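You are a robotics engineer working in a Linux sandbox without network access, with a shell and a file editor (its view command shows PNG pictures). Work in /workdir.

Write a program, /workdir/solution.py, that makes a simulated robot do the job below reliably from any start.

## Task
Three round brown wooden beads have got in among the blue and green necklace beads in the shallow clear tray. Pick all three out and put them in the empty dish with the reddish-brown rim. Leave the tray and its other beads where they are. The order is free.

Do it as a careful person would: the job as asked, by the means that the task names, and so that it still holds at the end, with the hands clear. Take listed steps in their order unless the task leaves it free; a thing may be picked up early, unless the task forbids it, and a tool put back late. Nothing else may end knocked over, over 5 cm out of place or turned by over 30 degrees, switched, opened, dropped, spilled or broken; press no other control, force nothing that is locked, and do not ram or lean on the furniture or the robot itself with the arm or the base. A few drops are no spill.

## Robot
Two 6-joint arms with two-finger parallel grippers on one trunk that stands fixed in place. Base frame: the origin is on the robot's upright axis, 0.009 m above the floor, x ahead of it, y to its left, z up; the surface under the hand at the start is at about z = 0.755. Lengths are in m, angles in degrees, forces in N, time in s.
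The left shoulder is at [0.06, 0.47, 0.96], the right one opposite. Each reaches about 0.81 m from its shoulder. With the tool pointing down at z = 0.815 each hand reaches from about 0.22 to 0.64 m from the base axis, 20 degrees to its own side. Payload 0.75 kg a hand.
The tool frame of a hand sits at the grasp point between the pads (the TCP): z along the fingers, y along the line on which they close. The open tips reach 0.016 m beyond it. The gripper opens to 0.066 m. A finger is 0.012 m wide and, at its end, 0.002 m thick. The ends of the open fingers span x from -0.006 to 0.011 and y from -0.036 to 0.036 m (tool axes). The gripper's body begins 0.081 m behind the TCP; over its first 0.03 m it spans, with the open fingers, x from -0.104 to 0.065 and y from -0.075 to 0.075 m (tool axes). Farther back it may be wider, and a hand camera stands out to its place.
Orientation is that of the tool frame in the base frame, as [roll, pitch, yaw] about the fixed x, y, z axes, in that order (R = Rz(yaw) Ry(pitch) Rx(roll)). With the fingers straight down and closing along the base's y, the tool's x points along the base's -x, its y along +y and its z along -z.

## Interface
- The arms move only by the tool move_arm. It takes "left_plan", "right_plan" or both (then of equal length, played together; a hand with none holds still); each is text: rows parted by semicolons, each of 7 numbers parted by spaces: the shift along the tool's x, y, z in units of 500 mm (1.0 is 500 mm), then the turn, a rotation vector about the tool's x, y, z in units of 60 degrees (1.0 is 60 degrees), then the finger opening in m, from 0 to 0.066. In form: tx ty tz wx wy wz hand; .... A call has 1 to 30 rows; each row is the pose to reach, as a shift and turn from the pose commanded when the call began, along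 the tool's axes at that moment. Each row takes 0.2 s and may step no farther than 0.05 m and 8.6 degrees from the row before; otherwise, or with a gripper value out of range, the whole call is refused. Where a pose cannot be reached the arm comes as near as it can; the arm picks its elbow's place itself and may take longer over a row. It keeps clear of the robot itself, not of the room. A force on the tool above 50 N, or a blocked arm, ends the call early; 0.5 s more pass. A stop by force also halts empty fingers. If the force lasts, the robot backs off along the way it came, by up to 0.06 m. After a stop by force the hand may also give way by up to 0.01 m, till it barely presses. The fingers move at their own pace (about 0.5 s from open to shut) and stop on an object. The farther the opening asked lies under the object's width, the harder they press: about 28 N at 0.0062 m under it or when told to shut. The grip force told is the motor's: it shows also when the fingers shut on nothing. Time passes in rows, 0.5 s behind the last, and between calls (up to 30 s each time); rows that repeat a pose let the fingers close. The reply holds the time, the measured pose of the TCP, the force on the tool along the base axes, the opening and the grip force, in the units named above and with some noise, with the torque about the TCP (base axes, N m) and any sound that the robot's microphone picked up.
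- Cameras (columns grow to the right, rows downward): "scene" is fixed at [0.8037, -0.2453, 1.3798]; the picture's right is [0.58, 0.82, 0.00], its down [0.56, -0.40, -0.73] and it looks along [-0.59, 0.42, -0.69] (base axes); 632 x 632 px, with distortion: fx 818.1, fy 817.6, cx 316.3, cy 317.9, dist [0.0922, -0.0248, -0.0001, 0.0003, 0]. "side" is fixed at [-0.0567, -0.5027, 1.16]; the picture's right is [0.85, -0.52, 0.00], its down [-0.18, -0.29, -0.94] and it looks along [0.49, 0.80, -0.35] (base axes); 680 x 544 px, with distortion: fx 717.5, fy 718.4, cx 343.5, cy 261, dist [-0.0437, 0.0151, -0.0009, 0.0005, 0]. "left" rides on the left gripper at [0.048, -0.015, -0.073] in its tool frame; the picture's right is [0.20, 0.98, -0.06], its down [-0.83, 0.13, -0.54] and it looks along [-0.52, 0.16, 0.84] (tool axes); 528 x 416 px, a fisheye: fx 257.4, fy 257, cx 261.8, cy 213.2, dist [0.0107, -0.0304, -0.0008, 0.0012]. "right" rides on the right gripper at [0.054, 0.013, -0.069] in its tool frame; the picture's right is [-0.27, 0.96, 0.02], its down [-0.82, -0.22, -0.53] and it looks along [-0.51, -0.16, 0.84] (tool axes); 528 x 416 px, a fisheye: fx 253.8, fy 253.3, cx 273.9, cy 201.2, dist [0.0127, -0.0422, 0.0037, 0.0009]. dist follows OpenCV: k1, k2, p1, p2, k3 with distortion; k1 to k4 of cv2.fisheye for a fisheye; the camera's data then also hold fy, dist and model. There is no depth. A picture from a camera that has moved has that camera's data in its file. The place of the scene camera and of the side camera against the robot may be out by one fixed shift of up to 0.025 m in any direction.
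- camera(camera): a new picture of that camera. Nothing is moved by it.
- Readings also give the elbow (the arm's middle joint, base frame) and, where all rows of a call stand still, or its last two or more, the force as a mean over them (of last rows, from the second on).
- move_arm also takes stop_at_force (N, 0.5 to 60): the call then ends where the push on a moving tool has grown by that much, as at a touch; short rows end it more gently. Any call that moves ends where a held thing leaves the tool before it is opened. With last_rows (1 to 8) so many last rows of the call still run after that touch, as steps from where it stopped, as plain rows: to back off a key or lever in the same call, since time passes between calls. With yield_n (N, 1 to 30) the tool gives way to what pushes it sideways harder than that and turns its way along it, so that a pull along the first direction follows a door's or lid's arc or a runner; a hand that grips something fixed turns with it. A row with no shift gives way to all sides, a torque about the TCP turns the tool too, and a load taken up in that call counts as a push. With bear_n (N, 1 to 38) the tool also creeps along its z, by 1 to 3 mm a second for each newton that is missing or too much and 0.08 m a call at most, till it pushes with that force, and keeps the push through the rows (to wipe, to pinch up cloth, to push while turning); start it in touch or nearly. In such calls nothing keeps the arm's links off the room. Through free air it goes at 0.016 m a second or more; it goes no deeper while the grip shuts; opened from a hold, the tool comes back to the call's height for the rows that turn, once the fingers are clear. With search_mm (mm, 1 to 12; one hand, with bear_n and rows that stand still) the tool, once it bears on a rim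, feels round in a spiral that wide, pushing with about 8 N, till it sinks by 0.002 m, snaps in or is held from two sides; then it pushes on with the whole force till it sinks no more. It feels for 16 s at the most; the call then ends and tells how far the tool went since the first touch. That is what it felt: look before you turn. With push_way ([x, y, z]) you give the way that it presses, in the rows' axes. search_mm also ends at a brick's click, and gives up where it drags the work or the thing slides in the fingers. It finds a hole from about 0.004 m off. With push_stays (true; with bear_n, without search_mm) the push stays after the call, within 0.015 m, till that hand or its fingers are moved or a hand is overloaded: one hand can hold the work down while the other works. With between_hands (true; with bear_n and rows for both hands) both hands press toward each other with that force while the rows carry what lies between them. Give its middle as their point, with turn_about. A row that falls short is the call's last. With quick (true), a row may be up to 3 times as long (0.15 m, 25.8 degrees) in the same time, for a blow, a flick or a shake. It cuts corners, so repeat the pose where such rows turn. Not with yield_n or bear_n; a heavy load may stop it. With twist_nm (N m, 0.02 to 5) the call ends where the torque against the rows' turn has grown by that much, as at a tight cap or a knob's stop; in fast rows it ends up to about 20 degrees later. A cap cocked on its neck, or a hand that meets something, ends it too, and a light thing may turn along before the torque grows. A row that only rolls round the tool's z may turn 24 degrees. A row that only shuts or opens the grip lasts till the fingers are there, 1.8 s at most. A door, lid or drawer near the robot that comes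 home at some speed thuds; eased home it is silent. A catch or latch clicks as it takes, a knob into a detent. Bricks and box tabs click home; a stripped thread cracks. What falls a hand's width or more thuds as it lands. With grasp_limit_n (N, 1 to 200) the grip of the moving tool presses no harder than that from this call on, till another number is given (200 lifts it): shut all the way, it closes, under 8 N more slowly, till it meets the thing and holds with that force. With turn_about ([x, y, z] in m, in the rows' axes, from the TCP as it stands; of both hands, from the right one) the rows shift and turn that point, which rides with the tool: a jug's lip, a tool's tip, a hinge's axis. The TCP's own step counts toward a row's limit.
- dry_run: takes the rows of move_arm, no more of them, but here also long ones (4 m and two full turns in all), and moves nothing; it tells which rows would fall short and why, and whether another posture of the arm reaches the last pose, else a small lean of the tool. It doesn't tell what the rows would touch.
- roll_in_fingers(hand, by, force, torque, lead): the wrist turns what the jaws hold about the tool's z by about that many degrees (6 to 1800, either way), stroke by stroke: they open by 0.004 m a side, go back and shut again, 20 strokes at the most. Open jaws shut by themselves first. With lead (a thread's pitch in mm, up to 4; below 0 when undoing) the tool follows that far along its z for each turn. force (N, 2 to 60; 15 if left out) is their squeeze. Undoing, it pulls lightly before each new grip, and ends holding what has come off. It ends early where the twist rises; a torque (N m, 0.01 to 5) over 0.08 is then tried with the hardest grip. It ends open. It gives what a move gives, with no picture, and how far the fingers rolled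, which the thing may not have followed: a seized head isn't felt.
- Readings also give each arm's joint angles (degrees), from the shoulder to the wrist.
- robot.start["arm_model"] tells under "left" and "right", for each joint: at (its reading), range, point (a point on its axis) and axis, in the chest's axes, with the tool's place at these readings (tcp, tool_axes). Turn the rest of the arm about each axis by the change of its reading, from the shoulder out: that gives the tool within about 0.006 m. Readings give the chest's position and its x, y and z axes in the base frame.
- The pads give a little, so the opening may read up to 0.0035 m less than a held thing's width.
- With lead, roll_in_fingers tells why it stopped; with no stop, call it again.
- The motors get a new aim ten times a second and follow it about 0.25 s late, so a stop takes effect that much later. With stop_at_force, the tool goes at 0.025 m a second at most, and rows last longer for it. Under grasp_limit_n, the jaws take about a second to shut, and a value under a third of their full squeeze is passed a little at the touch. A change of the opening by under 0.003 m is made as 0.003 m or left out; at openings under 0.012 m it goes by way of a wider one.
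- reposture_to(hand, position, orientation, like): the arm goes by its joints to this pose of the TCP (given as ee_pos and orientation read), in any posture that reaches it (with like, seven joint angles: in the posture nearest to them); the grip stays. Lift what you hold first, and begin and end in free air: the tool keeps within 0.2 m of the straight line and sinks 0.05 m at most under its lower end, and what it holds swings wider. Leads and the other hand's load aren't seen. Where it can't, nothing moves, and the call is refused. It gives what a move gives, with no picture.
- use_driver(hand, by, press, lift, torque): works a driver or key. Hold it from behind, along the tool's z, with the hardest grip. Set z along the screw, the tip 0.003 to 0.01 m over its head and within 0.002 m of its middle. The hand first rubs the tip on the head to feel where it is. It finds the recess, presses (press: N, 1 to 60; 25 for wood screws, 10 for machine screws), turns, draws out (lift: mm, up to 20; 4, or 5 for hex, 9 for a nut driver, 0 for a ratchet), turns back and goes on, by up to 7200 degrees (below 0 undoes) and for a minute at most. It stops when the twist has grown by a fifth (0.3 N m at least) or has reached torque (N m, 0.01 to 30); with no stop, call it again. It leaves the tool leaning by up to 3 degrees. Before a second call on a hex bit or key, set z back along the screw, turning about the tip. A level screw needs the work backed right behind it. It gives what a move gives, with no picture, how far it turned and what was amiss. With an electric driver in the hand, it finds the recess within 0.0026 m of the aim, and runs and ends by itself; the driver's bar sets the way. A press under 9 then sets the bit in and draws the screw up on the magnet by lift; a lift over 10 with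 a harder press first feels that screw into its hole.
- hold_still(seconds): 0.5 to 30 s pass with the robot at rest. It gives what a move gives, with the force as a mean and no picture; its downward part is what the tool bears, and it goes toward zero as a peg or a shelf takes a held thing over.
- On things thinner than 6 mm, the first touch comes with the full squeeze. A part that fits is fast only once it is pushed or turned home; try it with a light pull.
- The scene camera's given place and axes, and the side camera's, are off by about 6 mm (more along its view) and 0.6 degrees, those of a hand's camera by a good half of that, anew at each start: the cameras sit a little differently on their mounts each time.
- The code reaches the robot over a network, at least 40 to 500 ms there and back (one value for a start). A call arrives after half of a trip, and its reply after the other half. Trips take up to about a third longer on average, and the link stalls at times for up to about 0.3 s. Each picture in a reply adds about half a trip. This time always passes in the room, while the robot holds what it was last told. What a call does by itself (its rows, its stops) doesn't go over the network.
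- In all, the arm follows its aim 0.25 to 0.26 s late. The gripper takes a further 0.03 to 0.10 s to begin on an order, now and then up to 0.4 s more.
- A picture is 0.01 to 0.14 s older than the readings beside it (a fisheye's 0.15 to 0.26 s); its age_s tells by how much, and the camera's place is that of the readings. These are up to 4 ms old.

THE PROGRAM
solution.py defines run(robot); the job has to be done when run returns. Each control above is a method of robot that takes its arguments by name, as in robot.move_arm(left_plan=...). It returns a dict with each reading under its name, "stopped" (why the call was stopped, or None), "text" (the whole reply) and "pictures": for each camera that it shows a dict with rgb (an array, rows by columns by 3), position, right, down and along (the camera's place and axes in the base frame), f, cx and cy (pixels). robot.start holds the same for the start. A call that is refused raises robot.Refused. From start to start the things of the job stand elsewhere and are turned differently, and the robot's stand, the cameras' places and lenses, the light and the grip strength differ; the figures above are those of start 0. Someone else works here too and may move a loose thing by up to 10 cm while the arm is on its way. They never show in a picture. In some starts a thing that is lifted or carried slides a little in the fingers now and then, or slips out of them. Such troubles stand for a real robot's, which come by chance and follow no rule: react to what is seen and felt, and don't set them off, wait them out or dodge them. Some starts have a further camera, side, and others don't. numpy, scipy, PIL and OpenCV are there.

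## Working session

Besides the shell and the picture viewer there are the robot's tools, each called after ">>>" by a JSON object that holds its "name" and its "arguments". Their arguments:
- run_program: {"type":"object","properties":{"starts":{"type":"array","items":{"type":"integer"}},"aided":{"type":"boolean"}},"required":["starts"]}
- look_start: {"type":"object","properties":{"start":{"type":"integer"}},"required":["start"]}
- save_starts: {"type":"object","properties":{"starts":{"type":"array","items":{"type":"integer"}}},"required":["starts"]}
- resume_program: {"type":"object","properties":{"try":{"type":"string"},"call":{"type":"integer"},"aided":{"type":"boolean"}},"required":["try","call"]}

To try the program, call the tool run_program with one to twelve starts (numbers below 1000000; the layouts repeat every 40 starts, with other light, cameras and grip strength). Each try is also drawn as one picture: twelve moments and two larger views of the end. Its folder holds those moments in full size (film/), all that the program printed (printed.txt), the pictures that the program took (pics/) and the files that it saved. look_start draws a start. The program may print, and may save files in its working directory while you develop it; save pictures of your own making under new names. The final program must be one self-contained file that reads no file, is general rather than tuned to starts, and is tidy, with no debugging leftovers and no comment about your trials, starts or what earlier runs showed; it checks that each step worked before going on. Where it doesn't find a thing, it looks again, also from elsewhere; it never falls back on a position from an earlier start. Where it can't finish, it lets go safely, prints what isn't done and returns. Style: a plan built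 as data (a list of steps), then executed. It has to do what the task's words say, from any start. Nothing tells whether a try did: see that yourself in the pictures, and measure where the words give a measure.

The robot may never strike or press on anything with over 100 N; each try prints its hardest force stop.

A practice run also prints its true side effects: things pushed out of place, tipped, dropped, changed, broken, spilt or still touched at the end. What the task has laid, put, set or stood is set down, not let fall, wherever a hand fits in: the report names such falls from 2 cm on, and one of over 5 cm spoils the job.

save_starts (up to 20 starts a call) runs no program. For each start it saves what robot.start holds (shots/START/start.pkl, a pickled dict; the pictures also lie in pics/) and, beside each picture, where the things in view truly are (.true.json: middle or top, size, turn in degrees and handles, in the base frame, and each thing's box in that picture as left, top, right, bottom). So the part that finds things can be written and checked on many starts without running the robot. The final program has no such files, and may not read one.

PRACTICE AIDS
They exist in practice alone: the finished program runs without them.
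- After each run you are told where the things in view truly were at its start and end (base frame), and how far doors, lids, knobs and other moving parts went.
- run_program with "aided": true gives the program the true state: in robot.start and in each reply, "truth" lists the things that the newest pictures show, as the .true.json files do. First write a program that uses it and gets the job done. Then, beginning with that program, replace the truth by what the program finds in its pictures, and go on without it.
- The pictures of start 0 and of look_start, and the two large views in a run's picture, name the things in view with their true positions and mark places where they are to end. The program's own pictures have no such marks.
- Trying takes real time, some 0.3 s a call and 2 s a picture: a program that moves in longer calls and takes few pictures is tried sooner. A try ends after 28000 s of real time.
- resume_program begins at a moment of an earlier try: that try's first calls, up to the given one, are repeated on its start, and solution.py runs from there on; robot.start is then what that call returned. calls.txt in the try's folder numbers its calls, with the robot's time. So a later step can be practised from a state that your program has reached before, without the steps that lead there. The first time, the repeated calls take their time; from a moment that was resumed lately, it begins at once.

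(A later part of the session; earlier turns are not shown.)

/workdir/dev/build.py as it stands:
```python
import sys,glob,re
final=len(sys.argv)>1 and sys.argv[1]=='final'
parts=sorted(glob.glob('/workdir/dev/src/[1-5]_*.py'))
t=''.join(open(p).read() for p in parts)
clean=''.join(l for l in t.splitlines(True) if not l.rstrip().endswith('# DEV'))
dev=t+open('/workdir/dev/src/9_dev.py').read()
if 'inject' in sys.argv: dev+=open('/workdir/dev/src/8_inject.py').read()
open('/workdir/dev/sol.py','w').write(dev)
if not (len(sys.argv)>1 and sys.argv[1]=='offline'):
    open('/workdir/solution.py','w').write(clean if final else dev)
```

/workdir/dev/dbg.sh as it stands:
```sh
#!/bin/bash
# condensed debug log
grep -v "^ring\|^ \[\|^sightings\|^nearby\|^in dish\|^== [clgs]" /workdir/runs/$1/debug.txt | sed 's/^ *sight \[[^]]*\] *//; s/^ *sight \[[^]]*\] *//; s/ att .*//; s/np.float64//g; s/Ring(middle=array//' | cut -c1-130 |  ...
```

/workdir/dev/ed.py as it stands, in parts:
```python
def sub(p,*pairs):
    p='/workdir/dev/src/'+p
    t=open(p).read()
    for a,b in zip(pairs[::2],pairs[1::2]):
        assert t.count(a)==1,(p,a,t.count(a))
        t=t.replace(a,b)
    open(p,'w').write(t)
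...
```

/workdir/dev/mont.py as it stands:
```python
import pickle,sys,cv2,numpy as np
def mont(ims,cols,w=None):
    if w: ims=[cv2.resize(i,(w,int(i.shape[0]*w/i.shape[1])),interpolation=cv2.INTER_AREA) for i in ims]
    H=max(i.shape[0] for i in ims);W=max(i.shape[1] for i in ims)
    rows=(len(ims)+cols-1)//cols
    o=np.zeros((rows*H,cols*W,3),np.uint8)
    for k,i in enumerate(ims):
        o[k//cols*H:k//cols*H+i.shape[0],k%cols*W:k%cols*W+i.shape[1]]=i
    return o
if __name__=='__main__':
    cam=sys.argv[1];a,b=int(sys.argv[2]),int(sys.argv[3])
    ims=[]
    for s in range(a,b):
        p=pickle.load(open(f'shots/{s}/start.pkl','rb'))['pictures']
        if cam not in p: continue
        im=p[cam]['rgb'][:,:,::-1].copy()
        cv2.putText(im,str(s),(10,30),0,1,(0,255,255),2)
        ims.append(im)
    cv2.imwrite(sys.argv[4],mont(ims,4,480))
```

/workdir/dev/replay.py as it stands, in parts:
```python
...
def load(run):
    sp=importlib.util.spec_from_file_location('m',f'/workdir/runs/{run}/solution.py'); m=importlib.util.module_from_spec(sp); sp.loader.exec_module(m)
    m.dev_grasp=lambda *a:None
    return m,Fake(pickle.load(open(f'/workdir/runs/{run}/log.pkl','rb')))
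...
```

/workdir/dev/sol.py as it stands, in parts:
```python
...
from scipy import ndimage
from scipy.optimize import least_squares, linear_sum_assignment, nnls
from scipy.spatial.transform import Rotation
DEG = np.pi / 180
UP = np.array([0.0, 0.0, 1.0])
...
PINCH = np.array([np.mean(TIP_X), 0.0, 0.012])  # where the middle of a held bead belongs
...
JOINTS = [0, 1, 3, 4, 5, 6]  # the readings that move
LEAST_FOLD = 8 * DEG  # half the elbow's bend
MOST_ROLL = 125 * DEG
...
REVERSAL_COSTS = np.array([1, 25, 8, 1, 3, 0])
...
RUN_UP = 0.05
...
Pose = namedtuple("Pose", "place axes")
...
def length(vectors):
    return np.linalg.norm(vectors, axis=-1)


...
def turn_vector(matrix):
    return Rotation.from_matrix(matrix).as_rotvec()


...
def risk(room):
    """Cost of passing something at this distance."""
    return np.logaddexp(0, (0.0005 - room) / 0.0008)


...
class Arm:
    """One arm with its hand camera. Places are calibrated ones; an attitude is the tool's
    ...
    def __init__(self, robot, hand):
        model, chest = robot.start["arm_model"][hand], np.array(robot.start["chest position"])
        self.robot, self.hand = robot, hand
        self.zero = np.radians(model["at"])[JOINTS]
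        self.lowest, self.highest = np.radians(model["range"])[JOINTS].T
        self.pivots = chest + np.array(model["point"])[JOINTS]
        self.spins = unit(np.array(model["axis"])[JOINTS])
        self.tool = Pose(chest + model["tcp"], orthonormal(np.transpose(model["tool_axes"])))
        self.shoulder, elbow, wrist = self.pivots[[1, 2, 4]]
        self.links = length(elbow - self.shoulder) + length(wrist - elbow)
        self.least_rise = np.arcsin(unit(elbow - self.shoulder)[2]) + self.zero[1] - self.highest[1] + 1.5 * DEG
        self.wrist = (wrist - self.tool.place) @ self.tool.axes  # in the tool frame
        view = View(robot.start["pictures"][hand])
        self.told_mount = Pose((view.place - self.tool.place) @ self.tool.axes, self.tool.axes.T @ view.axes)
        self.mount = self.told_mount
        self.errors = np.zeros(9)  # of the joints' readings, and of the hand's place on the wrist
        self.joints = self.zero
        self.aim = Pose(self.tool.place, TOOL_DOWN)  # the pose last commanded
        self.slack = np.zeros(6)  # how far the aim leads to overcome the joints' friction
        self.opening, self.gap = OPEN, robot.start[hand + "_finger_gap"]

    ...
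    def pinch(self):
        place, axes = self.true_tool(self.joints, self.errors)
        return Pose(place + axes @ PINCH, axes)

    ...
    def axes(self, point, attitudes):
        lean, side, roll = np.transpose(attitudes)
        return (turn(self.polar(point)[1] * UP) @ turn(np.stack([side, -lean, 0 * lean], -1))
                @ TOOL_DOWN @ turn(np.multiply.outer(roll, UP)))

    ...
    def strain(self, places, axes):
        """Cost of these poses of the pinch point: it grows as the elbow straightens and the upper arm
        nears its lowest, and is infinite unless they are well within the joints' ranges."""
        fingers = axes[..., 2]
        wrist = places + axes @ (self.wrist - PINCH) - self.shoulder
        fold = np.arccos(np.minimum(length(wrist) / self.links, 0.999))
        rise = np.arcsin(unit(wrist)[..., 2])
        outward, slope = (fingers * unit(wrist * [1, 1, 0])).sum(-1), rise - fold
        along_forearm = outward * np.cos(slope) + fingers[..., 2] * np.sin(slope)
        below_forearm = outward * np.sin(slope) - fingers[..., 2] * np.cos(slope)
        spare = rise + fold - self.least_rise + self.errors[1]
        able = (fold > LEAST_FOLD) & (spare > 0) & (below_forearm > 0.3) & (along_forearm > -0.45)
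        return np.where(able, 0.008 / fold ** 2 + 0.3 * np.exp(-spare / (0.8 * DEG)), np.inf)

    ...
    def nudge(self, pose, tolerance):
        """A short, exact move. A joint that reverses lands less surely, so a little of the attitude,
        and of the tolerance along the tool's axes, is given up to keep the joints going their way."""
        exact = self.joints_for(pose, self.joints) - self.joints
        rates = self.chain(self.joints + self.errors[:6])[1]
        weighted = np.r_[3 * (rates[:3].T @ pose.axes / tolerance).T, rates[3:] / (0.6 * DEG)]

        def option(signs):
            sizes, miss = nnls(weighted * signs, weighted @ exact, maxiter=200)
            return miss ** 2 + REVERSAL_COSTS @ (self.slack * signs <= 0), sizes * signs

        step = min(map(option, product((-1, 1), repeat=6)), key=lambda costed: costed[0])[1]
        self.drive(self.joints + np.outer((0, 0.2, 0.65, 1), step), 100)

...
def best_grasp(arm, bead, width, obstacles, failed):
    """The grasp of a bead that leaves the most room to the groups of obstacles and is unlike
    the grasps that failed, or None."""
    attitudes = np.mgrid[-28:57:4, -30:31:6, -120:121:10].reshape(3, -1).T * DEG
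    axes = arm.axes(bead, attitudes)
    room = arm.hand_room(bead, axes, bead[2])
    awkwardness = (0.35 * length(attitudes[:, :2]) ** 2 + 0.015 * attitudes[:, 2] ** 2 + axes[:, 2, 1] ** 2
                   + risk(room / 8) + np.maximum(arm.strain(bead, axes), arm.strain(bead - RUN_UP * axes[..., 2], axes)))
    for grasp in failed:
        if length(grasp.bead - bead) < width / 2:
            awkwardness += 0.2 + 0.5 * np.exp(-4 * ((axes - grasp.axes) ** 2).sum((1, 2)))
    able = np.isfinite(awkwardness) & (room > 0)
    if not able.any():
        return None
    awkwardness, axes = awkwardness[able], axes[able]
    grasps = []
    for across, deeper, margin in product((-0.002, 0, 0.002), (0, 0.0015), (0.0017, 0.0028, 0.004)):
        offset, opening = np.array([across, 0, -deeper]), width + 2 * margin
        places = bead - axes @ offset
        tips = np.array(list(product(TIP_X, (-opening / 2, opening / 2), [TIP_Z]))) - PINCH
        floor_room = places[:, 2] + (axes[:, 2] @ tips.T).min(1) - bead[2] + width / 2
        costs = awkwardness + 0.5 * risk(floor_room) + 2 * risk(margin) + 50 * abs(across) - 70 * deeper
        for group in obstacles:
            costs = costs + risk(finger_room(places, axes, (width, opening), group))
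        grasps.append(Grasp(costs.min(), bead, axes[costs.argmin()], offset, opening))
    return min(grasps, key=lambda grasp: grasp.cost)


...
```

```bash
cd /workdir/dev; ./dbg.sh 011_start55; ./dbg.sh 011_start56
```

```text
group [0.4305 0.3907 0.684 ] dish ([0.34 , 0.23 , 0.699]), radius=(0.052399999999999995), score=0.7716101408004761)
arm left [(0.04), (10.94)]
finger fits [[ 2.164   2.2657 -2.8262  0.9562  0.4075  0.3043]
fit [[0.4406 0.3789 0.6709]
== inspect the dish 17
dish [0.336  0.2032 0.6817] scatter 0.31
fit [[0.4057 0.3596 0.6704]
tray score 0.52 small 14
grasp cost 0.27 [-16. -12. -30.] [0. 0. 0.] open 25.1
grasp cost 0.78 [  8.  -6. -70.] [0. 0. 0.] open 22.7
grasp cost 0.51 [  8. -12.  50.] [2. 0. 0.] open 22.7
room [2.8, 2.4, 1000.0]
0.03 [ 1.6 -0.8 0.6] 0.015 [-1.5 -0.4 0.3] 0.015 [-0.5 0.8 -0.6] 0.007 [-0.9 -0.3 -0.5] 0.0 [ 0.5 -0.3 0.8] gap 16.3
8.9 5.2 4.7 4.8 4.6 dish [0.3385 0.2006 0.6833] scatter 0.08
fit [[0.4404 0.3778 0.6711]
tray score 0.50 small 12
grasp cost 0.85 [  8.  -6. -70.] [0. 0. 0.] open 22.7
grasp cost 0.48 [  8. -12.  50.] [2. 0. 0.] open 22.7
room [3.1, 1.8, 6.0]
0.03 [-1.7 0.6 1.7] 0.015 [ 1.1 -1.5 0.3] 0.015 [-0.3 -1.1 0.1] 0.007 [ 0.8 1.2 -1.1] 0.0 [0. 0.5 0.3] gap 16.3
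10.0 7.2 4.4 4.2 4.1 4.2 dish [0.343  0.1967 0.6817] scatter 0.10
fit [[0.4393 0.3782 0.6713]] w 17.06 [-0.      0.683  -0.0898  4.5221 -0.3749 -0.3715] [0.2711 0.1558 0.2639] scatter 0.20
tray score 0.50 small 12
grasp cost 0.39 [  8.  30. -70.] [0. 0. 0.] open 25.1
room [2.9, 2.4, 1000.0]
0.03 [-1.2 0.3 -0.5] 0.015 [0.1 0.2 0.5] 0.007 [-0.9 0.2 0.3] 0.0 [0.9 2.6 0.5] 0.0 [-0.8 0.4 -0.2] gap 16.3
8.3 5.5 5.5 5.2 5.5 dish [0.346  0.1937 0.6817] scatter 0.00
== withdraw 144
Done: all three wooden beads lie in the dish.
group [0.4814 0.0254 0.716 ] dish ([ 0.338, -0.062,  0.731]), radius=(0.054799999999999995), score=0.8123735189437866)
arm left [(0.12), (0.19)]
finger fits [[ 2.4875 -1.6771 -1.3451  0.6383  5.5026  5.1198]
fit [[ 0.4707  0.0052  0.7043]
== inspect the dish 16
dish [ 0.3487 -0.0799  0.714 ] scatter 0.00
fit [[ 0.4705  0.0054  0.7044]
tray score 0.56 small 14
grasp cost 0.60 [12. -0. 20.] [2. 0. 0.] open 25.7
grasp cost 0.55 [ 24. -18.  50.] [0. 0. 0.] open 25.7
grasp cost 0.41 [ 20. -12.  50.] [0. 0. 0.] open 25.7
room [2.7, 9.9, 3.0]
0.03 [-0.5 0.9 1.1] 0.015 [ 0.3 -0.5 -0.9] 0.007 [-0.8 0.6 0.7] 0.0 [ 0.2 -1.1 -0.7] gap 17.1
5.4 4.6 4.7 4.6 dish [ 0.3505 -0.0831  0.7142] scatter 0.32
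fit [[ 0.4732  0.0043  0.7049]
tray score 0.58 small 14
grasp cost 0.46 [12.  0. 20.] [2. 0. 0.] open 25.7
grasp cost 0.65 [ 24. -12.  50.] [0. 0. 0.] open 25.7
room [2.8, 1.9, 1000.0]
0.03 [-4. 1.1 -0.5] 0.03 [ 1.8 -3.4 -1.5] 0.03 [ 1.5 0.6 -1.2] 0.015 [-2. 2.3 2.6] 0.015 [ 1.1 -1.8 -0.9] 0.015 [ 1.1 -1.2 -0.8] 0.007 [-1.7 1.1 -0.4] 0.007 [-0.2 0.9 -0. ] 0.0 [ 7.5 -2.1 10.4] 0.0 [ 7.5 -2.3 10.4] 0.0 [ 6.9 -2.3 10.3] 0.0 [ 8.4 -2.9 12.9] 0.0 [ 9.4 -4. 13.8] 0.0 [ 8.3 -3.6 12.7] 0.0 [ 8. -3.5 12.5] close in: the fingers do not settle on the bead
== recover 97
fit [[ 0.4734  0.0043  0.7045]
tray score 0.57 small 14
grasp cost 0.99 [ 16.  24. -70.] [0. 0. 0.] open 23.2
grasp cost 0.68 [ 24. -12.  50.] [0. 0. 0.] open 25.6
room [2.4, 2.1, 1000.0]
0.03 [ 1.1 -2.6 0.1] 0.015 [-4.4 1.4 -1.5] 0.015 [ 1.2 -0.7 0.1] 0.007 [1. 0.4 1.5] 0.0 [ 1.3 -0.5 -0. ] gap 17.1
9.1 7.5 5.4 5.4 5.4 5.4 dish [ 0.351  -0.0849  0.7149] scatter 0.18
fit [[0.4756 0.0029 0.7045]] w 17.67 [ 0.      0.0905 -0.3347  6.0104 -1.6489  2.6033] [ 0.4957  0.1146 -0.2052] scatter 0.10
tray score 0.57 small 14
grasp cost 1.00 [ 20.  24. -60.] [2. 0. 0.] open 23.3
room [1.4, 2.4, 1000.0]
0.03 [0.2 3.6 1.2] 0.03 [ 2. 3. -2.2] 0.015 [-1.7 -4.1 -1.2] 0.015 [ 0. 0.5 -1.1] 0.007 [0.5 0.3 0.9] 0.0 [-0.9 0. -0.3] gap 16.8
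6.8 4.0 3.4 3.5 3.5 dish [ 0.3515 -0.0866  0.7156] scatter 0.17
== withdraw 181
Done: all three wooden beads lie in the dish.
```

```bash
cd /workdir/dev; cat show.py; grep -n "standoff\|^==" ../runs/011_start56/debug.txt | sed -n 20,42p | cut -c1-170; python - <<'E'
import pickle
L=pickle.load(open('/workdir/runs/011_start56/log.pkl','rb'))
for i in range(76,100):
    k,kw,r=L[i]
    if k=='move': print(i,r['left_ee_pos'],r['left_orientation'],r.get('left_mean force'),r['left_finger_gap'])
E
python show.py 011_start56 79 90
```

```text
import pickle,sys
from sol import *
from mont import mont
run=sys.argv[1]; lo,hi=int(sys.argv[2]),int(sys.argv[3]); crop=len(sys.argv)>4
L=pickle.load(open(f'/workdir/runs/{run}/log.pkl','rb')); ims=[]
for i,(k,kw,r) in enumerate(L):
    if k=='cam' and lo<=i<=hi:
        p=r['pictures'][kw['camera']]; v=View(p); im=p['rgb'][:,:,::-1].copy(); z=2 if crop else 1
        im=cv2.resize(im,None,fx=z,fy=z,interpolation=cv2.INTER_CUBIC)
        for d in find_discs(v,.35):
            a=unit(np.cross(d.ray,UP));b=np.cross(d.ray,a)
            for q in v.pixels(d.ray+np.tan(d.angle)*circle(24)@np.array([a,b])): cv2.circle(im,tuple(np.int32(np.round(((q+.5)*z-.5)*8)).tolist()),6,(0,255,0) if d.support>.55 else (0,0,255),-1,cv2.LINE_AA,3)
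        if crop and kw['camera'] in('left','right'): im=im[200:600,330:730].copy()
        cv2.putText(im,str(i),(5,20),0,.6,(0,0,255),2); ims.append(im)
cv2.imwrite('/workdir/dev/a.png',mont(ims,4,None if crop else 440))
63:== close in 65
64:    sight [0.5 0.2 0.1]     sight [ 0.1 -0.   0.1] standoff 0.03 miss [-4.   1.1 -0.5] att [ 0.1 -0.6 -0.4] [-1  1 -1 -1  1 -1]
65:    sight [-0.2 -0.1 -0.1] standoff 0.03 miss [ 1.8 -3.4 -1.5] att [0.5 0.  0.2] [-1  1 -1 -1  1  1]
66:    sight [-0.   0.1 -0.1] standoff 0.03 miss [ 1.5  0.6 -1.2] att [-0.6 -0.1 -0. ] [-1  1 -1  1  1 -1]
67:    sight [0.2 0.2 0. ] standoff 0.015 miss [-2.   2.3  2.6] att [-1.  -0.4  0.1] [-1  1 -1  1  1 -1]
68:    sight [-0.  -0.3  0.2] standoff 0.015 miss [ 1.1 -1.8 -0.9] att [-0.3 -0.4  0.1] [-1  1 -1 -1  1  1]
69:    sight [-0.2  0.2 -0.2] standoff 0.015 miss [ 1.1 -1.2 -0.8] att [-0.2 -0.5  0.1] [ 1  1 -1 -1  1  1]
70:    sight [ 0.2 -0.1  0.2] standoff 0.007 miss [-1.7  1.1 -0.4] att [-0.3 -1.1 -0.2] [ 1  1 -1 -1  1 -1]
71:    sight [-0.1  0.  -0.1] standoff 0.007 miss [-0.2  0.9 -0. ] att [-0.  -1.  -0.3] [ 1  1 -1 -1  1  1]
72:    sight [-0.1 -0.2  0.1] standoff 0.0 miss [ 7.5 -2.1 10.4] att [0.6 0.3 0. ] [ 1  1 -1 -1  1  1]
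73:    sight [-0.2 -0.  -0.1] standoff 0.0 miss [ 7.5 -2.3 10.4] att [0.6 0.3 0. ] [ 1  1 -1 -1  1  1]
74:    sight [0.3 0.3 0. ] standoff 0.0 miss [ 6.9 -2.3 10.3] att [0.6 0.1 0. ] [ 1  1 -1 -1  1 -1]
75:    sight [-0.2 -0.4  0.1] standoff 0.0 miss [ 8.4 -2.9 12.9] att [ 0.6  0.1 -0. ] [ 1  1 -1 -1  1 -1]
76:    sight [0.1 0.1 0. ] standoff 0.0 miss [ 9.4 -4.  13.8] att [ 0.9  0.3 -0.1] [ 1  1 -1 -1  1  1]
77:    sight [-0.1  0.1 -0.1] standoff 0.0 miss [ 8.3 -3.6 12.7] att [ 0.8  0.1 -0.1] [ 1  1 -1 -1  1  1]
78:    sight [ 0.1 -0.   0.1] standoff 0.0 miss [ 8.  -3.5 12.5] att [ 0.8  0.1 -0.1] [ 1  1 -1 -1  1  1]
80:== recover 97
81:== survey 99
87:== choose a grasp 106
91:== close in 106
92:    sight [-0.5  0.4 -0.6]     sight [-0.  -0.5  0.6] standoff 0.03 miss [ 1.1 -2.6  0.1] att [0.1 0.7 0.4] [ 1  1 -1  1 -1  1]
93:    sight [ 0.2 -0.2  0.3] standoff 0.015 miss [-4.4  1.4 -1.5] att [ 0.3 -0.  -0.4] [ 1  1 -1 -1 -1  1]
94:    sight [-0.1  0.1 -0.1] standoff 0.015 miss [ 1.2 -0.7  0.1] att [0.7 0.3 0.1] [ 1  1 -1 -1 -1  1]
77 [0.4836, 0.02, 0.7306] [171.2, 6.6, 106.2] [-22.37, 24.54, 5.86] 0.0262
79 [0.483, 0.0197, 0.7305] [171.1, 6.6, 106.2] [-5.22, 6.85, 3.18] 0.0262
81 [0.4812, 0.0201, 0.7226] [171.2, 5.9, 105.9] [-19.59, 22.78, 6.07] 0.0262
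83 [0.4819, 0.019, 0.7233] [170.9, 6.0, 105.9] [-21.19, 25.34, 6.22] 0.0262
85 [0.4862, 0.0138, 0.7283] [170.2, 7.3, 106.1] [-14.4, 16.63, 4.67] 0.0262
87 [0.4863, 0.0138, 0.7284] [170.2, 7.3, 106.1] [0.92, -1.04, 3.06] 0.0262
89 [0.4862, 0.0143, 0.7283] [170.2, 7.1, 106.1] [-12.29, 14.52, 4.54] 0.0262
91 [0.4871, 0.0134, 0.7311] [170.2, 7.1, 106.2] [-7.55, 8.59, 4.28] 0.0262
93 [0.4885, 0.013, 0.7322] [169.9, 7.3, 106.1] [1.1, -0.68, 2.81] 0.0262
95 [0.4877, 0.0138, 0.7311] [169.9, 7.1, 106.1] [11.34, -12.85, -0.1] 0.0262
97 [0.4876, 0.0141, 0.7308] [170.0, 7.1, 106.1] [12.01, -13.14, -1.69] 0.0262
99 [0.483, 0.0182, 0.7791] [169.7, 7.5, 106.5] [22.86, -25.07, -7.8] 0.0262
```

View /workdir/dev/a.png

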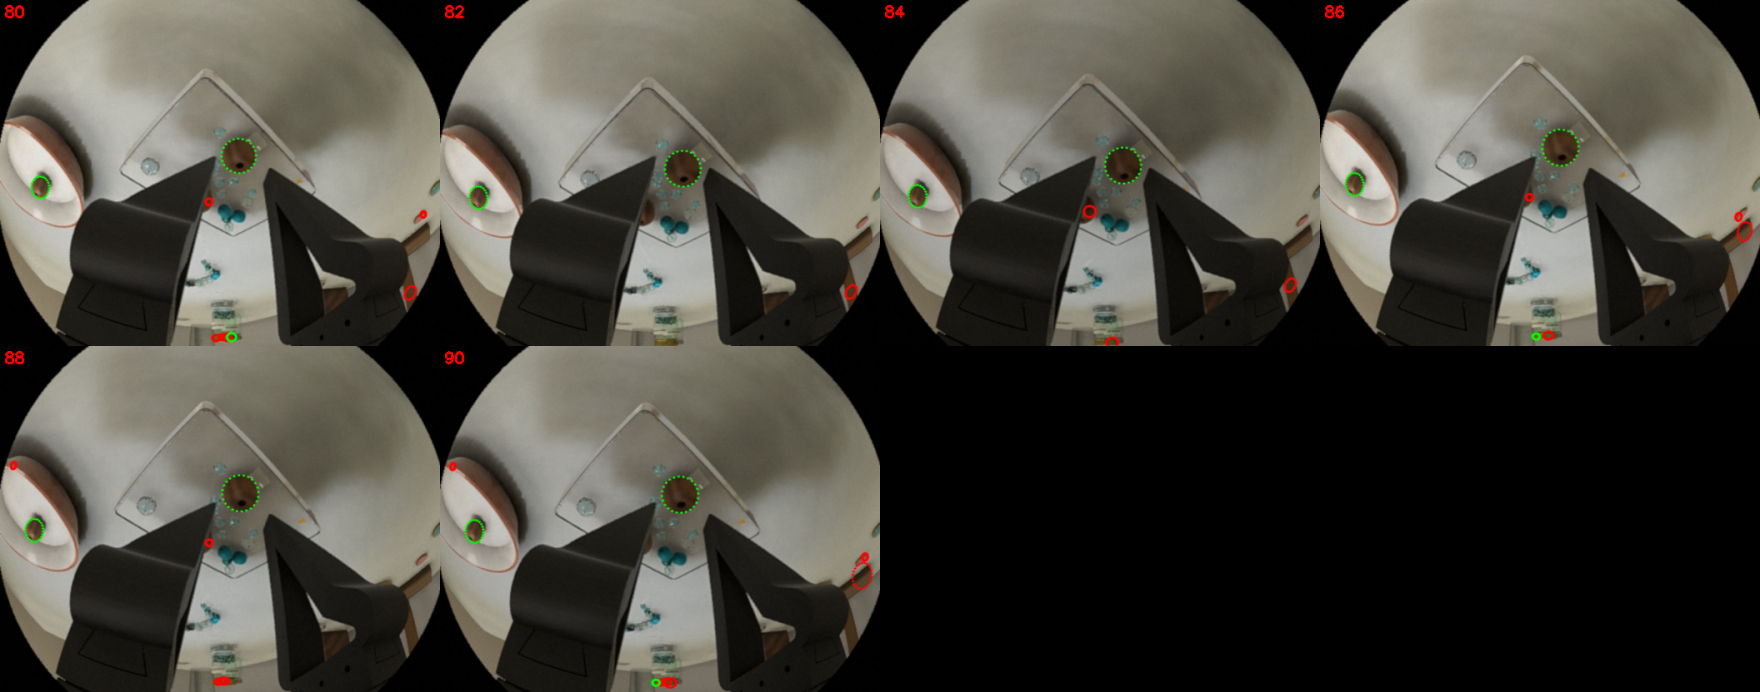

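```bash
cd /workdir/dev; cat src/2_vision.py
```

```text
# ---------------------------------------------------------------- pictures

class View:
    """A picture with its camera. Colours are given relative to the bench top."""

    def __init__(self, picture):
        self.place = np.array(picture["position"], float)
        self.axes = orthonormal(np.array([picture[k] for k in ("right", "down", "along")], float).T)
        self.f = float(picture["f"])
        self.focal = np.array([self.f, picture.get("fy", self.f)])
        self.centre = np.array([picture["cx"], picture["cy"]], float)
        self.dist = np.array(picture.get("dist", np.zeros(5)), float)
        self.fisheye = picture.get("model") == "fisheye"
        rgb = np.asarray(picture["rgb"], np.float32)
        some = rgb[::4, ::4].reshape(-1, 3)
        light = some.mean(1)
        bench = some[(light > 0.5 * np.percentile(light, 95)) & (some.max(1) < 252)]
        self.rgb = rgb / (np.median(bench if len(bench) > 50 else some, axis=0) + 1)

    def at(self, pose):
        """The same picture with the camera at another pose."""
        view = copy(self)
        view.place, view.axes = pose
        return view

    def _bent(self, angle):
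        return angle * np.polyval([*self.dist[3::-1], 1], angle * angle)

    def ray(self, pixel):
        """Direction in which a pixel looks."""
        xy = (np.asarray(pixel, float) - self.centre) / self.focal
        if self.fisheye:
            r = max(length(xy), 1e-9)
            angles = np.linspace(0, 1.3, 700)
            angle = np.interp(r, np.maximum.accumulate(self._bent(angles)), angles)
            return self.axes @ np.r_[xy * np.sin(angle) / r, np.cos(angle)]
        xy = cv2.undistortPoints(xy.reshape(1, 1, 2), np.eye(3), self.dist).ravel()
        return self.axes @ unit(np.r_[xy, 1])

    def pixels(self, rays):
        """Pixels that look in the given directions."""
        x, y, z = np.moveaxis(np.asarray(rays, float) @ self.axes, -1, 0)
        if self.fisheye:
            r = np.maximum(np.hypot(x, y), 1e-12)
            angle = np.arctan2(r, z)
            gain = np.where(angle < 1.3, self._bent(angle), 10 * angle) / r
            u, v = x * gain, y * gain
        else:
            z = np.maximum(z, 1e-6)
            x, y = np.clip(x / z, -1, 1), np.clip(y / z, -1, 1)
            k1, k2, p1, p2, k3 = self.dist
            r2 = x * x + y * y
            gain = 1 + r2 * (k1 + r2 * (k2 + r2 * k3))
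            u = x * gain + 2 * p1 * x * y + p2 * (r2 + 2 * x * x)
            v = y * gain + 2 * p2 * x * y + p1 * (r2 + 2 * y * y)
        return np.stack([u, v], -1) * self.focal + self.centre

    def on_level(self, ray, height):
        return self.place + ray * (height - self.place[2]) / min(ray[2], -1e-3)

    def map_pixels(self, middle, span, cell):
        """Pixels of a level square grid around a point; rows go along y, columns along x."""
        steps = np.arange(-round(span / cell), round(span / cell) + 1) * cell
        x, y = np.meshgrid(steps, steps)
        return self.pixels(middle + np.stack([x, y, 0 * x], -1) - self.place)


def take_view(robot, camera):
    return View(robot.camera(camera=camera)["pictures"][camera])


def sample(image, pixels):
    pixels = np.asarray(pixels, np.float32)
    grid = pixels.reshape(-1, pixels.shape[-2], 2)
    values = cv2.remap(image, grid[..., 0], grid[..., 1], cv2.INTER_LINEAR)
    return values.reshape(pixels.shape[:-1] + image.shape[2:])


def log_colours(view):
    return np.moveaxis(np.log(cv2.GaussianBlur(view.rgb, (0, 0), 0.7) + 0.05), -1, 0)


# A round brown patch: direction, half angle, share of its outline seen, and whether it stands free.
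Disc = namedtuple("Disc", "ray angle support free")


def fit_disc(view, brown, ray, radius):
    """Refine a disc on its outline; gives direction, radius in pixels and support, or None."""
    spokes = circle(48)
    for spread in (0.6, 0.25):
        across = cross_axes(ray) / view.f
        low, high = radius * (1 - 0.6 * spread) - 0.5, radius * (1 + spread) + 1
        steps = np.arange(low - 2.5, high + 2.5, 0.25)
        pixels = view.pixels(ray + (spokes[:, None] * steps[:, None]) @ across)
        colour, tint = sample(view.rgb, pixels), sample(brown, pixels)
        slope = length(ndimage.gaussian_filter1d(colour, 2, axis=1, order=1))[:, 8:-8]
        inner, outer = tint[:, :-16], tint[:, 16:]
        edge = slope >= ndimage.maximum_filter1d(slope, 5, axis=1)
        edge &= (inner > 0.25) & (colour[:, 16:].mean(2) > 0.3)
        edge[:, [0, -1]] = False
        strength = edge * slope * np.clip(inner - outer - 0.08, 0, 0.3)
        outline = (spokes * steps[8:-8][strength.argmax(1), None])[strength.max(1) > 5e-4]
        found = best_circle(outline, low, high, 0.35 + 0.025 * radius)
        if found is None:
            return None
        middle, radius, on = found
        ray = unit(ray + middle @ across)
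    face = ray + (spokes[:, None] * radius * np.array([[0.25], [0.5], [0.7]])) @ across
    if (sample(brown, view.pixels(face)) > 0.27).mean() < 0.45:
        return None
    return ray, radius, on.sum() / len(spokes)


def find_discs(view, support):
    """All round brown patches of a bead's possible size in the picture."""
    smallest, largest = 3.5, 34.0
    r, g, b = log_colours(view)
    brown = np.minimum(r - b, 3.5 * np.minimum(r - g, g - b))
    mask = brown > 0.3
    holes = ndimage.label(~mask)[0]
    mask |= (np.bincount(holes.ravel()) < 90)[holes]
    depth = cv2.distanceTransform(mask.astype(np.uint8), cv2.DIST_L2, 5)
    peaks = (depth >= ndimage.maximum_filter(depth, 5)) & (depth > 0.55 * smallest) & (depth < largest)
    rows, columns = np.nonzero(peaks)
    discs, tried = [], []
    for i in np.argsort(-depth[rows, columns])[:600]:
        pixel, size = np.array([columns[i], rows[i]], float), float(depth[rows[i], columns[i]])
        if any(np.hypot(*(pixel - other)) < reach for other, reach in tried):
            continue
        tried.append((pixel, size))
        found = fit_disc(view, brown, view.ray(pixel), max(size, smallest))
        if found is None:
            continue
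        ray, radius, share = found
        if share < support or not smallest <= radius <= largest:
            continue
        if all(length(ray - disc.ray) > 0.6 * disc.angle for disc in discs):
            cores = ndimage.label(depth > min(0.5 * radius, 0.9 * size))[0]
            free = (cores == cores[rows[i], columns[i]]).sum() < 4.5 * radius ** 2
            discs.append(Disc(ray, np.arctan(radius / view.f), share, free))
            tried.append((view.pixels(ray), 0.9 * radius))
    return discs


def disc_on_level(view, disc, height):
    """Place and width of a disc if its middle lies at the given height."""
    place = view.on_level(disc.ray, height)
    return place, 2 * np.sin(disc.angle) * length(place - view.place)


def beads_in(view, height, width, support):
    """Place and disc of each brown patch that has a wooden bead's size at that height."""
    found = [(*disc_on_level(view, disc, height), disc) for disc in find_discs(view, support)]
    return [(place, disc) for place, size, disc in found if 0.8 < size / width < 1.22]


def trace_bead(view, place, width):
    """A bead's place, corrected across the line of sight by its dark outline, or None.
    Unlike the search by colour, this also works in the hand's shadow."""
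    cell, half, spokes = 0.00025, 70, circle(48)
    across = cross_axes(place - view.place) * cell
    grid = np.mgrid[-half:half + 1, -half:half + 1].T
    patch = np.log(sample(view.rgb, view.pixels(place - view.place + grid @ across)) + 0.1)
    slopes = np.dstack(np.gradient(cv2.GaussianBlur(patch[..., 1:].mean(2), (0, 0), 1.5))[::-1])

    def rises(middles, radii):
        """How much lighter it gets straight outward, for each middle, radius and spoke."""
        slope = sample(slopes, half + middles[..., None, None, :] + radii[:, None, None] * spokes)
        return (slope * spokes).sum(-1) - np.abs((slope * spokes[:, ::-1] * [1, -1]).sum(-1))

    middles, radii = np.mgrid[-20:21, -20:21].reshape(2, -1).T, width / 2 / cell + np.arange(-3, 4)
    scores = np.sqrt(np.maximum(rises(middles, radii), 0.01)).sum(-1)
    i, j = np.unravel_index(scores.argmax(), scores.shape)
    bulges = np.arange(-4, 4.1, 0.25)
    rise = rises(middles[i], radii[j] + bulges)
    bulge = bulges[rise.argmax(0)]
    clear = (rise.max(0) > 0.03) & (np.abs(bulge) < bulges[-1])
    red, _, blue = np.median(sample(patch, half + middles[i] + 0.45 * radii[j] * spokes), axis=0)
    if clear.mean() < 0.5 or red - blue < 0.04:
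        return None
    x, y = spokes.T
    terms, weights = np.c_[x, y, x * x, y * y, x * y], clear * np.minimum(rise.max(0) / 0.08, 1)
    fit = least_squares(lambda p: np.r_[weights * (terms @ p - bulge), 0.5 * p[2:]], np.zeros(5), loss="soft_l1").x
    return place + (middles[i] + fit[:2]) @ across


def in_workspace(places):
    places = np.asarray(places)
    return (places[..., 0] > 0.15) & (places[..., 0] < 1.0) & (np.abs(places[..., 1]) < 0.9)


Group = namedtuple("Group", "middle score")


def find_bead_groups(views, heights, ignored):
    """Groups of beads at any of the heights, scored by how well the cameras agree on them.
    For each view, ignored lists the rings within which nothing counts."""
    seen = [(i, view, disc) for i, (view, rings) in enumerate(zip(views, ignored))
            for disc in find_discs(view, 0.5) if disc.free
            if all(apart(view.on_level(disc.ray, ring.middle[2]), ring.middle) > ring.radius for ring in rings)]
    if not seen:
        return []
    camera = np.array([i for i, _, _ in seen])
    support = np.array([disc.support for _, _, disc in seen])
    groups = []
    for height in heights:
        places, widths = map(np.array, zip(*[disc_on_level(v, d, height) for _, v, d in seen]))
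        weights = support * in_workspace(places) * np.exp(-0.5 * (np.log(widths / BEAD_WIDTH) / 0.15) ** 2)
        for seed in places[weights > 0.3]:
            near = (apart(places, seed) < 0.09) & (weights > 0.2)
            parts = [near & (camera == i) for i in np.unique(camera[near])]
            middles = np.array([places[part].mean(0) for part in parts])
            votes = np.array([np.sort(weights[part])[-BEAD_COUNT:].sum() for part in parts])
            middle = votes @ middles / votes.sum()
            groups.append(Group(middle, votes @ np.exp(-0.5 * (apart(middles, middle) / 0.03) ** 2)))
    return groups


# The dish's rim: middle, radius and the share of it that was seen.
Ring = namedtuple("Ring", "middle radius score")


def find_ring(view, middle, span, cell, radii=DISH_RADII):
    """Best reddish ring with a pale inside, in the level plane through middle."""
    r, g, b = log_colours(view)
    red = np.clip((r - g - 0.06) / 0.12, 0, 1) * (r > np.log(0.38)) * (r - b > 0.8 * (r - g))
    flat = sample(red.astype(np.float32), view.map_pixels(middle, span + radii[1], cell))
    flat = cv2.morphologyEx(flat, cv2.MORPH_TOPHAT, np.ones((int(0.014 / cell) | 1,) * 2, np.uint8))
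    half = int(radii[1] / cell) + 4
    distance = np.hypot(*np.mgrid[-half:half + 1, -half:half + 1]) * cell

    def band(radius):
        weights = np.exp(-0.5 * ((distance - radius) / (0.0003 + 0.5 * cell)) ** 2)
        return (weights / weights.sum()).astype(np.float32)

    best = Ring(middle, radii[0], 0.0)
    for radius in np.arange(radii[0], radii[1], 0.6 * cell):
        scores = cv2.filter2D(flat, -1, band(radius) - band(radius - 0.004 - cell),
                              borderType=cv2.BORDER_CONSTANT)
        _, score, _, at = cv2.minMaxLoc(scores)
        if score > best.score:
            best = Ring(middle + np.r_[(np.array(at) - len(flat) // 2) * cell, 0], radius, score)
    return best


def bare_bench(view):
    """Mask of the pixels well away from the black fingers and the wooden beads."""
    r, g, b = log_colours(view)
    hidden = ((g < np.log(0.45)) | (r - b > 0.3)).astype(np.uint8)
    hidden = cv2.morphologyEx(hidden, cv2.MORPH_OPEN, np.ones((9, 9), np.uint8))
    return 1 - cv2.dilate(hidden, np.ones((7, 7), np.uint8)).astype(np.float32)


def blend(views, feature, middle, span, cell):
    """Mean over the views of a feature image, mapped onto a level grid."""
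    total, count = 0, 0.3
    for view in views:
        pixels = view.map_pixels(middle, span, cell)
        seen = sample(bare_bench(view), pixels)
        total, count = total + seen * sample(feature(view), pixels), count + seen
    return total / count


def thin_lines(view):
    """Strength of the fine dark or bright lines by which a clear rim shows."""
    grey = np.log(cv2.GaussianBlur(view.rgb.mean(2), (0, 0), 0.6) + 0.05)
    smooth = cv2.medianBlur(cv2.medianBlur(grey, 5), 5)
    return np.clip((smooth - grey) / 0.07, 0, 1) + 0.4 * np.clip((grey - smooth) / 0.05, 0, 1)


def blueness(view):
    r, g, b = log_colours(view)
    tint = np.clip(((g + b) / 2 - r) * 300 + 128, 0, 255).astype(np.uint8)
    return np.clip((tint.astype(np.float32) - cv2.medianBlur(tint, 61)) / 40, -0.2, 1)


Tray = namedtuple("Tray", "corners score")


def find_tray(views, middle, bead_width):
    """Best rectangle of thin lines around middle, in the level plane through it."""
    cell = 0.0008
    lines = cv2.GaussianBlur(blend(views, thin_lines, middle, 0.105, cell), (0, 0), 0.8)
    lines -= cv2.GaussianBlur(lines, (0, 0), 5)
    mid = len(lines) // 2
    lengths, widths = (np.arange(int(low * bead_width / cell), int(high * bead_width / cell) + 1)
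                       for low, high in (TRAY_LENGTHS, TRAY_WIDTHS))

    def side_pairs(image, extent, distances):
        along = np.sqrt(np.maximum(cv2.blur(image, (int(extent), 1)), 0))
        return np.stack([np.roll(along, d // 2, 0) + np.roll(along, d // 2 - d, 0) for d in distances])

    def best_at(degrees):
        matrix = cv2.getRotationMatrix2D((mid, mid), float(degrees), 1)
        image = cv2.warpAffine(lines, matrix, lines.shape)
        long_sides = side_pairs(image, lengths[0], widths)
        short_sides = side_pairs(image.T.copy(), widths[0], lengths).transpose(0, 2, 1)
        top, left = mid - widths[0] // 2, mid - lengths[0] // 2
        scores = (long_sides.max(0) + short_sides.max(0))[top:-top, left:-left]
        row, column = np.add(np.unravel_index(scores.argmax(), scores.shape), (top, left))
        size = np.array([lengths[short_sides[:, row, column].argmax()],
                         widths[long_sides[:, row, column].argmax()]])
        corners = [column, row] - size // 2 + size * np.array([[0, 0], [1, 0], [1, 1], [0, 1]])
        corners = middle + np.c_[(corners - mid) @ matrix[:, :2] * cell, np.zeros(4)]
        return Tray(corners, scores.max() / 4)

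    rough = max(np.arange(0, 180, 2.0), key=lambda degrees: best_at(degrees).score)
    return max((best_at(rough + step) for step in np.arange(-1.5, 2, 0.5)), key=lambda tray: tray.score)


def find_small_beads(views, middle):
    """The blue and green beads on the floor through middle, as rows of x, y, z and radius."""
    cell = 0.0005
    tint = blend(views, blueness, middle + 0.0035 * UP, 0.07, cell)
    depth = cv2.distanceTransform((cv2.GaussianBlur(tint, (0, 0), 1.2) > 0.33).astype(np.uint8),
                                  cv2.DIST_L2, 5) * cell
    spheres = []
    while depth.max() > 0.0015 and len(spheres) < 40:
        _, radius, _, at = cv2.minMaxLoc(depth)
        radius = float(np.clip(radius, 0.0028, 0.005))
        spheres.append([*(middle[:2] + (np.array(at) - len(depth) // 2) * cell), middle[2] + radius, radius])
        cv2.circle(depth, at, round(1.4 * radius / cell), 0, -1)
    return np.reshape(spheres, (-1, 4))


def finger_outline(gap, side):
    """Points and tangents of a fingertip's outline as the hand camera sees it, in the tool frame."""
    back = np.linspace(0.002, 0.028, 10)
    edges = [((TIP_X[1], TIP_THICKNESS), (BACK_EDGE_SLOPE, BACK_SLOPE, -1), back, 1),
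             ((TIP_X[0], 0), (1, 0, 0), np.linspace(0.0012, np.ptp(TIP_X) - 0.0012, 6), 1),
             ((TIP_X[0], 0), (-EDGE_SLOPE, FACE_SLOPE, -1), back, -1)]
    points = [[x, y + gap / 2, TIP_Z] + np.outer(steps, way) for (x, y), way, steps, _ in edges]
    tangents = [np.tile(way, (len(steps), 1)) * sense * side for _, way, steps, sense in edges]
    return np.concatenate(points) * [1, side, 1], np.concatenate(tangents) * [1, side, 1]


def fit_fingers(view, gap):
    """Shift and turn of a hand camera (given in the tool frame) that fit its fingertips, or None."""
    def project(points, change):
        return view.pixels((points - view.place - change[:3]) @ turn(change[3:]))

    def misses(change):
        return np.concatenate([((project(points, change) - found) * normals).sum(1)
                               for points, found, normals in edges])

    grey = view.rgb.mean(2)
    capped = np.minimum(grey, 0.7)
    shifts = np.mgrid[-42:43:1.5, -42:43:1.5].reshape(2, -1).T[:, None]
    steps = np.arange(-5, 5.1, 0.1)
    change, leeway = np.zeros(6), np.array([0.003] * 3 + [0.3 * DEG] * 3)
    for round_ in range(3):
        edges = []
        for side in (-1, 1):
            points, tangents = finger_outline(gap, side)
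            pixels = project(points, change)
            normals = unit(project(points + 1e-4 * tangents, change) - pixels)[:, ::-1] * [1, -1]
            if round_ == 0:
                contrast = (sample(capped, pixels + shifts + 2 * normals)
                            - sample(capped, pixels + shifts - 2 * normals))
                pixels = pixels + shifts[contrast.mean(1).argmax()]
            profiles = sample(grey, pixels[:, None] + normals[:, None] * steps[:, None])
            rise = ndimage.gaussian_filter1d(profiles, 7, axis=1, order=1)
            clear = profiles[:, -1] - profiles[:, 0] > 0.3
            if clear.sum() < 15:
                return None
            found = pixels + normals * steps[rise.argmax(1), None]
            edges.append((points[clear], found[clear], normals[clear]))
        change = least_squares(lambda c: np.r_[misses(c) / 0.3, c / leeway], change,
                               loss="soft_l1", f_scale=2, x_scale=leeway).x
    return change if np.percentile(np.abs(misses(change)), 80) < 0.7 else None
```

```bash
cd /workdir/dev; python - <<'E'
import pickle
L=pickle.load(open('/workdir/runs/011_start56/log.pkl','rb'))
for i in list(range(66,100))+list(range(107,125)):
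    k,kw,r=L[i]
    if k=='move': print(i,r['left_ee_pos'],r['left_joint angles'])
E
python jl.py 011_start56 66 100
```

```text
67 [0.4746, 0.027, 0.7659] [48.7, 59.5, 0.0, 49.8, -6.1, 60.8, -22.3]
69 [0.4768, 0.0257, 0.7446] [48.6, 62.8, 0.0, 47.5, -6.4, 60.2, -22.6]
71 [0.483, 0.0221, 0.7452] [48.5, 64.1, 0.0, 44.8, -6.5, 60.9, -22.1]
73 [0.4793, 0.0212, 0.7448] [48.5, 64.1, 0.0, 44.8, -5.4, 61.3, -22.9]
75 [0.4783, 0.0219, 0.7328] [48.4, 65.4, 0.0, 44.3, -5.1, 61.0, -23.1]
77 [0.4836, 0.02, 0.7306] [48.4, 67.1, 0.0, 41.3, -5.8, 61.9, -22.6]
79 [0.483, 0.0197, 0.7305] [48.5, 67.1, 0.0, 41.5, -6.0, 61.9, -22.4]
81 [0.4812, 0.0201, 0.7226] [48.6, 68.2, 0.0, 40.7, -6.2, 62.2, -22.6]
83 [0.4819, 0.019, 0.7233] [48.8, 68.4, 0.0, 40.2, -6.4, 62.3, -22.4]
85 [0.4862, 0.0138, 0.7283] [48.8, 68.7, 0.0, 38.7, -6.6, 62.1, -21.9]
87 [0.4863, 0.0138, 0.7284] [48.8, 68.7, 0.0, 38.7, -6.6, 62.0, -21.9]
89 [0.4862, 0.0143, 0.7283] [48.8, 68.8, 0.0, 38.6, -6.7, 62.3, -21.9]
91 [0.4871, 0.0134, 0.7311] [48.8, 68.8, 0.0, 37.9, -6.7, 62.9, -22.0]
93 [0.4885, 0.013, 0.7322] [48.8, 68.8, 0.0, 37.9, -6.9, 62.7, -21.9]
95 [0.4877, 0.0138, 0.7311] [48.8, 68.8, 0.0, 38.1, -6.9, 62.7, -21.9]
97 [0.4876, 0.0141, 0.7308] [48.8, 68.8, 0.0, 38.2, -6.9, 62.7, -21.9]
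99 [0.483, 0.0182, 0.7791] [48.9, 61.0, 0.0, 44.4, -7.0, 63.8, -21.4]
108 [0.466, 0.0023, 0.7546] [45.6, 56.6, 0.0, 60.6, 15.5, 43.7, -71.2]
110 [0.4727, -0.0086, 0.7377] [45.9, 61.0, 0.0, 55.2, 15.3, 43.9, -70.3]
112 [0.4717, -0.0109, 0.7199] [46.4, 63.5, 0.0, 53.6, 14.3, 42.9, -70.2]
114 [0.4723, -0.0152, 0.7242] [46.6, 63.6, 0.0, 52.8, 14.1, 43.2, -69.2]
116 [0.4722, -0.0179, 0.718] [46.8, 64.8, 0.0, 51.3, 14.0, 43.3, -68.9]
118 [0.4748, -0.0218, 0.711] [46.9, 66.9, 0.0, 48.6, 13.8, 43.8, -68.6]
120 [0.4757, -0.0231, 0.7111] [47.0, 66.8, 0.0, 48.8, 13.9, 43.2, -68.6]
121 [0.4734, -0.0217, 0.7273] [47.0, 64.9, 0.0, 49.1, 13.5, 45.7, -68.0]
122 [0.4791, -0.018, 0.7524] [51.0, 64.6, 0.0, 43.4, -6.7, 54.3, -51.6]
123 [0.4195, -0.0447, 0.7585] [56.8, 63.0, 0.0, 44.6, -6.4, 58.7, -27.2]
124 [0.3572, -0.0537, 0.7555] [62.3, 61.3, 0.0, 48.1, -6.2, 63.0, -2.8]Traceback (most recent call last):
  File "/workdir/dev/jl.py", line 22, in <module>
    o=joint_log(sys.argv[1]); lo,hi=int(sys.argv[2]),int(sys.argv[3])
  File "/workdir/dev/jl.py", line 10, in joint_log
    rows=np.array([[float(v) for v in x.split()] for x in kw[h+'_plan'].split(';')]); o=a.forward(a.aim); aims=[]
                                                                                        ~~~~~~~~~^^^^^^^
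  File "/workdir/dev/sol.py", line 567, in forward
    return self.chain(joints)[0]
           ~~~~~~~~~~^^^^^^^^
  File "/workdir/dev/sol.py", line 559, in chain
    for pivot, spin, step in zip(self.pivots, self.spins, turn(self.spins * (joints - self.zero)[:, None])):
                                                                             ~~~~~~~^~~~~~~~~~~
ValueError: setting an array element with a sequence. The requested array has an inhomogeneous shape after 2 dimensions. The detected shape was (2, 3) + inhomogeneous part.
```

```bash
cd /workdir/dev; python - <<'E'
from ed import *
sub('1_head.py','least_squares, linear_sum_assignment, nnls','least_squares, linear_sum_assignment, lsq_linear',
'''LEAST_FOLD =''','''RANGE_MARGIN = 1.7 * DEG  # friction stops a joint this far short of its range's end
LEAST_FOLD =''')
sub('3_arm.py','self.highest[1] + 1.5 * DEG','self.highest[1] + RANGE_MARGIN',
'(self.wrist - PINCH) - self.shoulder','(self.wrist - PINCH - self.errors[6:]) - self.shoulder',
'''        and of the tolerance along the tool's axes, is given up to keep the joints going their way."""''',
'''        and of the tolerance along the tool's axes, is given up to keep the joints going their way
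        and within their ranges."""''',
'''            sizes, miss = nnls(weighted * signs, weighted @ exact, maxiter=200)
            return miss ** 2 + REVERSAL_COSTS @ (self.slack * signs <= 0), sizes * signs

        step = min(map(option, product((-1, 1), repeat=6)), key=lambda costed: costed[0])[1]
''','''            spare = signs * (np.where(signs > 0, self.highest, self.lowest) - self.joints) - RANGE_MARGIN
            fit = lsq_linear(weighted * signs, weighted @ exact, (0, np.maximum(spare, 1e-6)), method="bvls")
            return 2 * fit.cost + REVERSAL_COSTS @ (self.slack * signs <= 0), fit.x * signs

        step = min(map(option, np.array(list(product((-1, 1), repeat=6)))), key=lambda costed: costed[0])[1]
''')
sub('4_plan.py','''    awkwardness = (0.35 * length(attitudes[:, :2]) ** 2 + 0.015 * attitudes[:, 2] ** 2 + axes[:, 2, 1] ** 2
                   + risk(room / 8) + np.maximum(arm.strain(bead, axes), arm.strain(bead - RUN_UP * axes[..., 2], axes)))
''','''    awkwardness = attitudes ** 2 @ (0.35, 0.35, 0.015) + axes[:, 2, 1] ** 2 + risk(room / 8)
''','''    able = np.isfinite(awkwardness) & (room > 0)
''','''    able = np.isfinite(arm.strain(bead, axes) + arm.strain(bead - RUN_UP * axes[..., 2], axes)) & (room > 0)
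''','''        for group in obstacles:
            costs = costs + risk(''','''        costs += np.maximum(arm.strain(places, axes), arm.strain(places - RUN_UP * axes[..., 2], axes))
        for group in obstacles:
            costs += risk(''')
E
sed -i 's/o=a.forward(a.aim); aims=\[\]/a.aim=a.zero if isinstance(a.aim,Pose) else a.aim; o=a.forward(a.aim); aims=[]/' jl.py
python build.py; python t_reach.py 0 24 16 2 7; python - <<'E'
import pickle,types,time
from sol import *
st=pickle.load(open('../shots/16/start.pkl','rb'))
a=Arm(types.SimpleNamespace(start=st),'left')
a.joints=np.radians([48.6, 68.2,  40.7, -6.2, 62.2, -22.6]); a.slack=np.array([1,1,-1,-1,1,1])*.001
def drive(path,k):
    print((path[-1]-path[0])/DEG); p0=a.pinch(); a.joints=path[-1]; print((a.pinch().place-p0.place)*1e3, turn_vector(p0.axes.T@a.pinch().axes)/DEG)
a.drive=drive
for _ in range(3):
    t=time.time(); a.nudge(Pose(a.pinch().place-0.007*UP,a.pinch().axes),np.array((0.0018, 0.0018, 0.0012))); print(time.time()-t)
E
```

```text
24 l 0.18 [  8. -12.  60.] r2.7 q58 | 0.19 [-4.  6. 60.] r3.1 q61 | 0.77 [  8. -12. -30.] r1.8 q53 3.0s
      [ 10. -21.] [ 40.  -6. -30.] q67.8 rim-1 h10 | [7. 8.] [ 38.  -0. -15.] q67.5 rim1 h18 | [-10.  -0.] [ 32.  -6. -15.] q66.3 rim-2 h17 0.4s
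16 l 0.16 [12. -6. 40.] r4.5 q65 | 0.35 [20. -6. 40.] r2.7 q64 | 0.41 [ 20. -12.  50.] r3.5 q67 1.1s
      [19. 14.] [18.  0.  0.] q64.1 rim9 h45 | [  5. -16.] [14. -0.  0.] q63.8 rim9 h51 | [-17.   2.] [10. -0.  0.] q61.5 rim10 h56 0.4s
2 l 0.34 [ 20.  18. -40.] r3.0 q66 | 0.49 [ 32.  12. -20.] r3.2 q67 | 0.98 [ 16. -12. -20.] r1.7 q67 1.1s
      [  0. -23.] [ 40.   0. -30.] q67.3 rim-3 h16 | [-9.  4.] [ 36.  -0. -15.] q66.9 rim-3 h16 | [-17. -17.] [ 34.  -0. -15.] q66.1 rim-2 h20 0.4s
7 l 0.77 [ 32.  12. -20.] r2.9 q67 | 1.32 [ 44.   0. -10.] r2.3 q68 | 2.53 [ 28.  -6. -10.] r-1.0 q62 0.8s
      [23. -1.] [12.  0.  0.] q52.9 rim14 h59 | [ 0. 10.] [ 8. -0.  0.] q50.5 rim14 h64 | [-23.   1.] [ 4. -0.  0.] q48.2 rim9 h65 0.4s
[ 0.      0.1     1.2712 -0.1121 -1.9708  0.1835]
[-0.0705  0.0522 -6.957 ] [-0.2564 -0.5516  0.0017]
0.011024713516235352
[ 0.      0.0001  1.5095 -0.1409 -2.2457  0.2143]
[-0.0945  0.0677 -6.9388] [-0.3145 -0.6768  0.0024]
0.009960174560546875
[ 0.      0.0001  1.5399 -0.1643 -2.3448  0.2341]
[-0.1045  0.0714 -6.9261] [-0.3441 -0.7397  0.0028]
0.009894132614135742
```

```bash
cd /workdir/dev; python build.py; python -c "import ast;ast.parse(open('/workdir/solution.py').read())"; grep -c "lsq_linear" ../solution.py; df -h /workdir | tail -1; du -sh ../runs
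```

```text
2
/dev/vda        252G  4.5G   77G   6% /
2.7G	../runs
```

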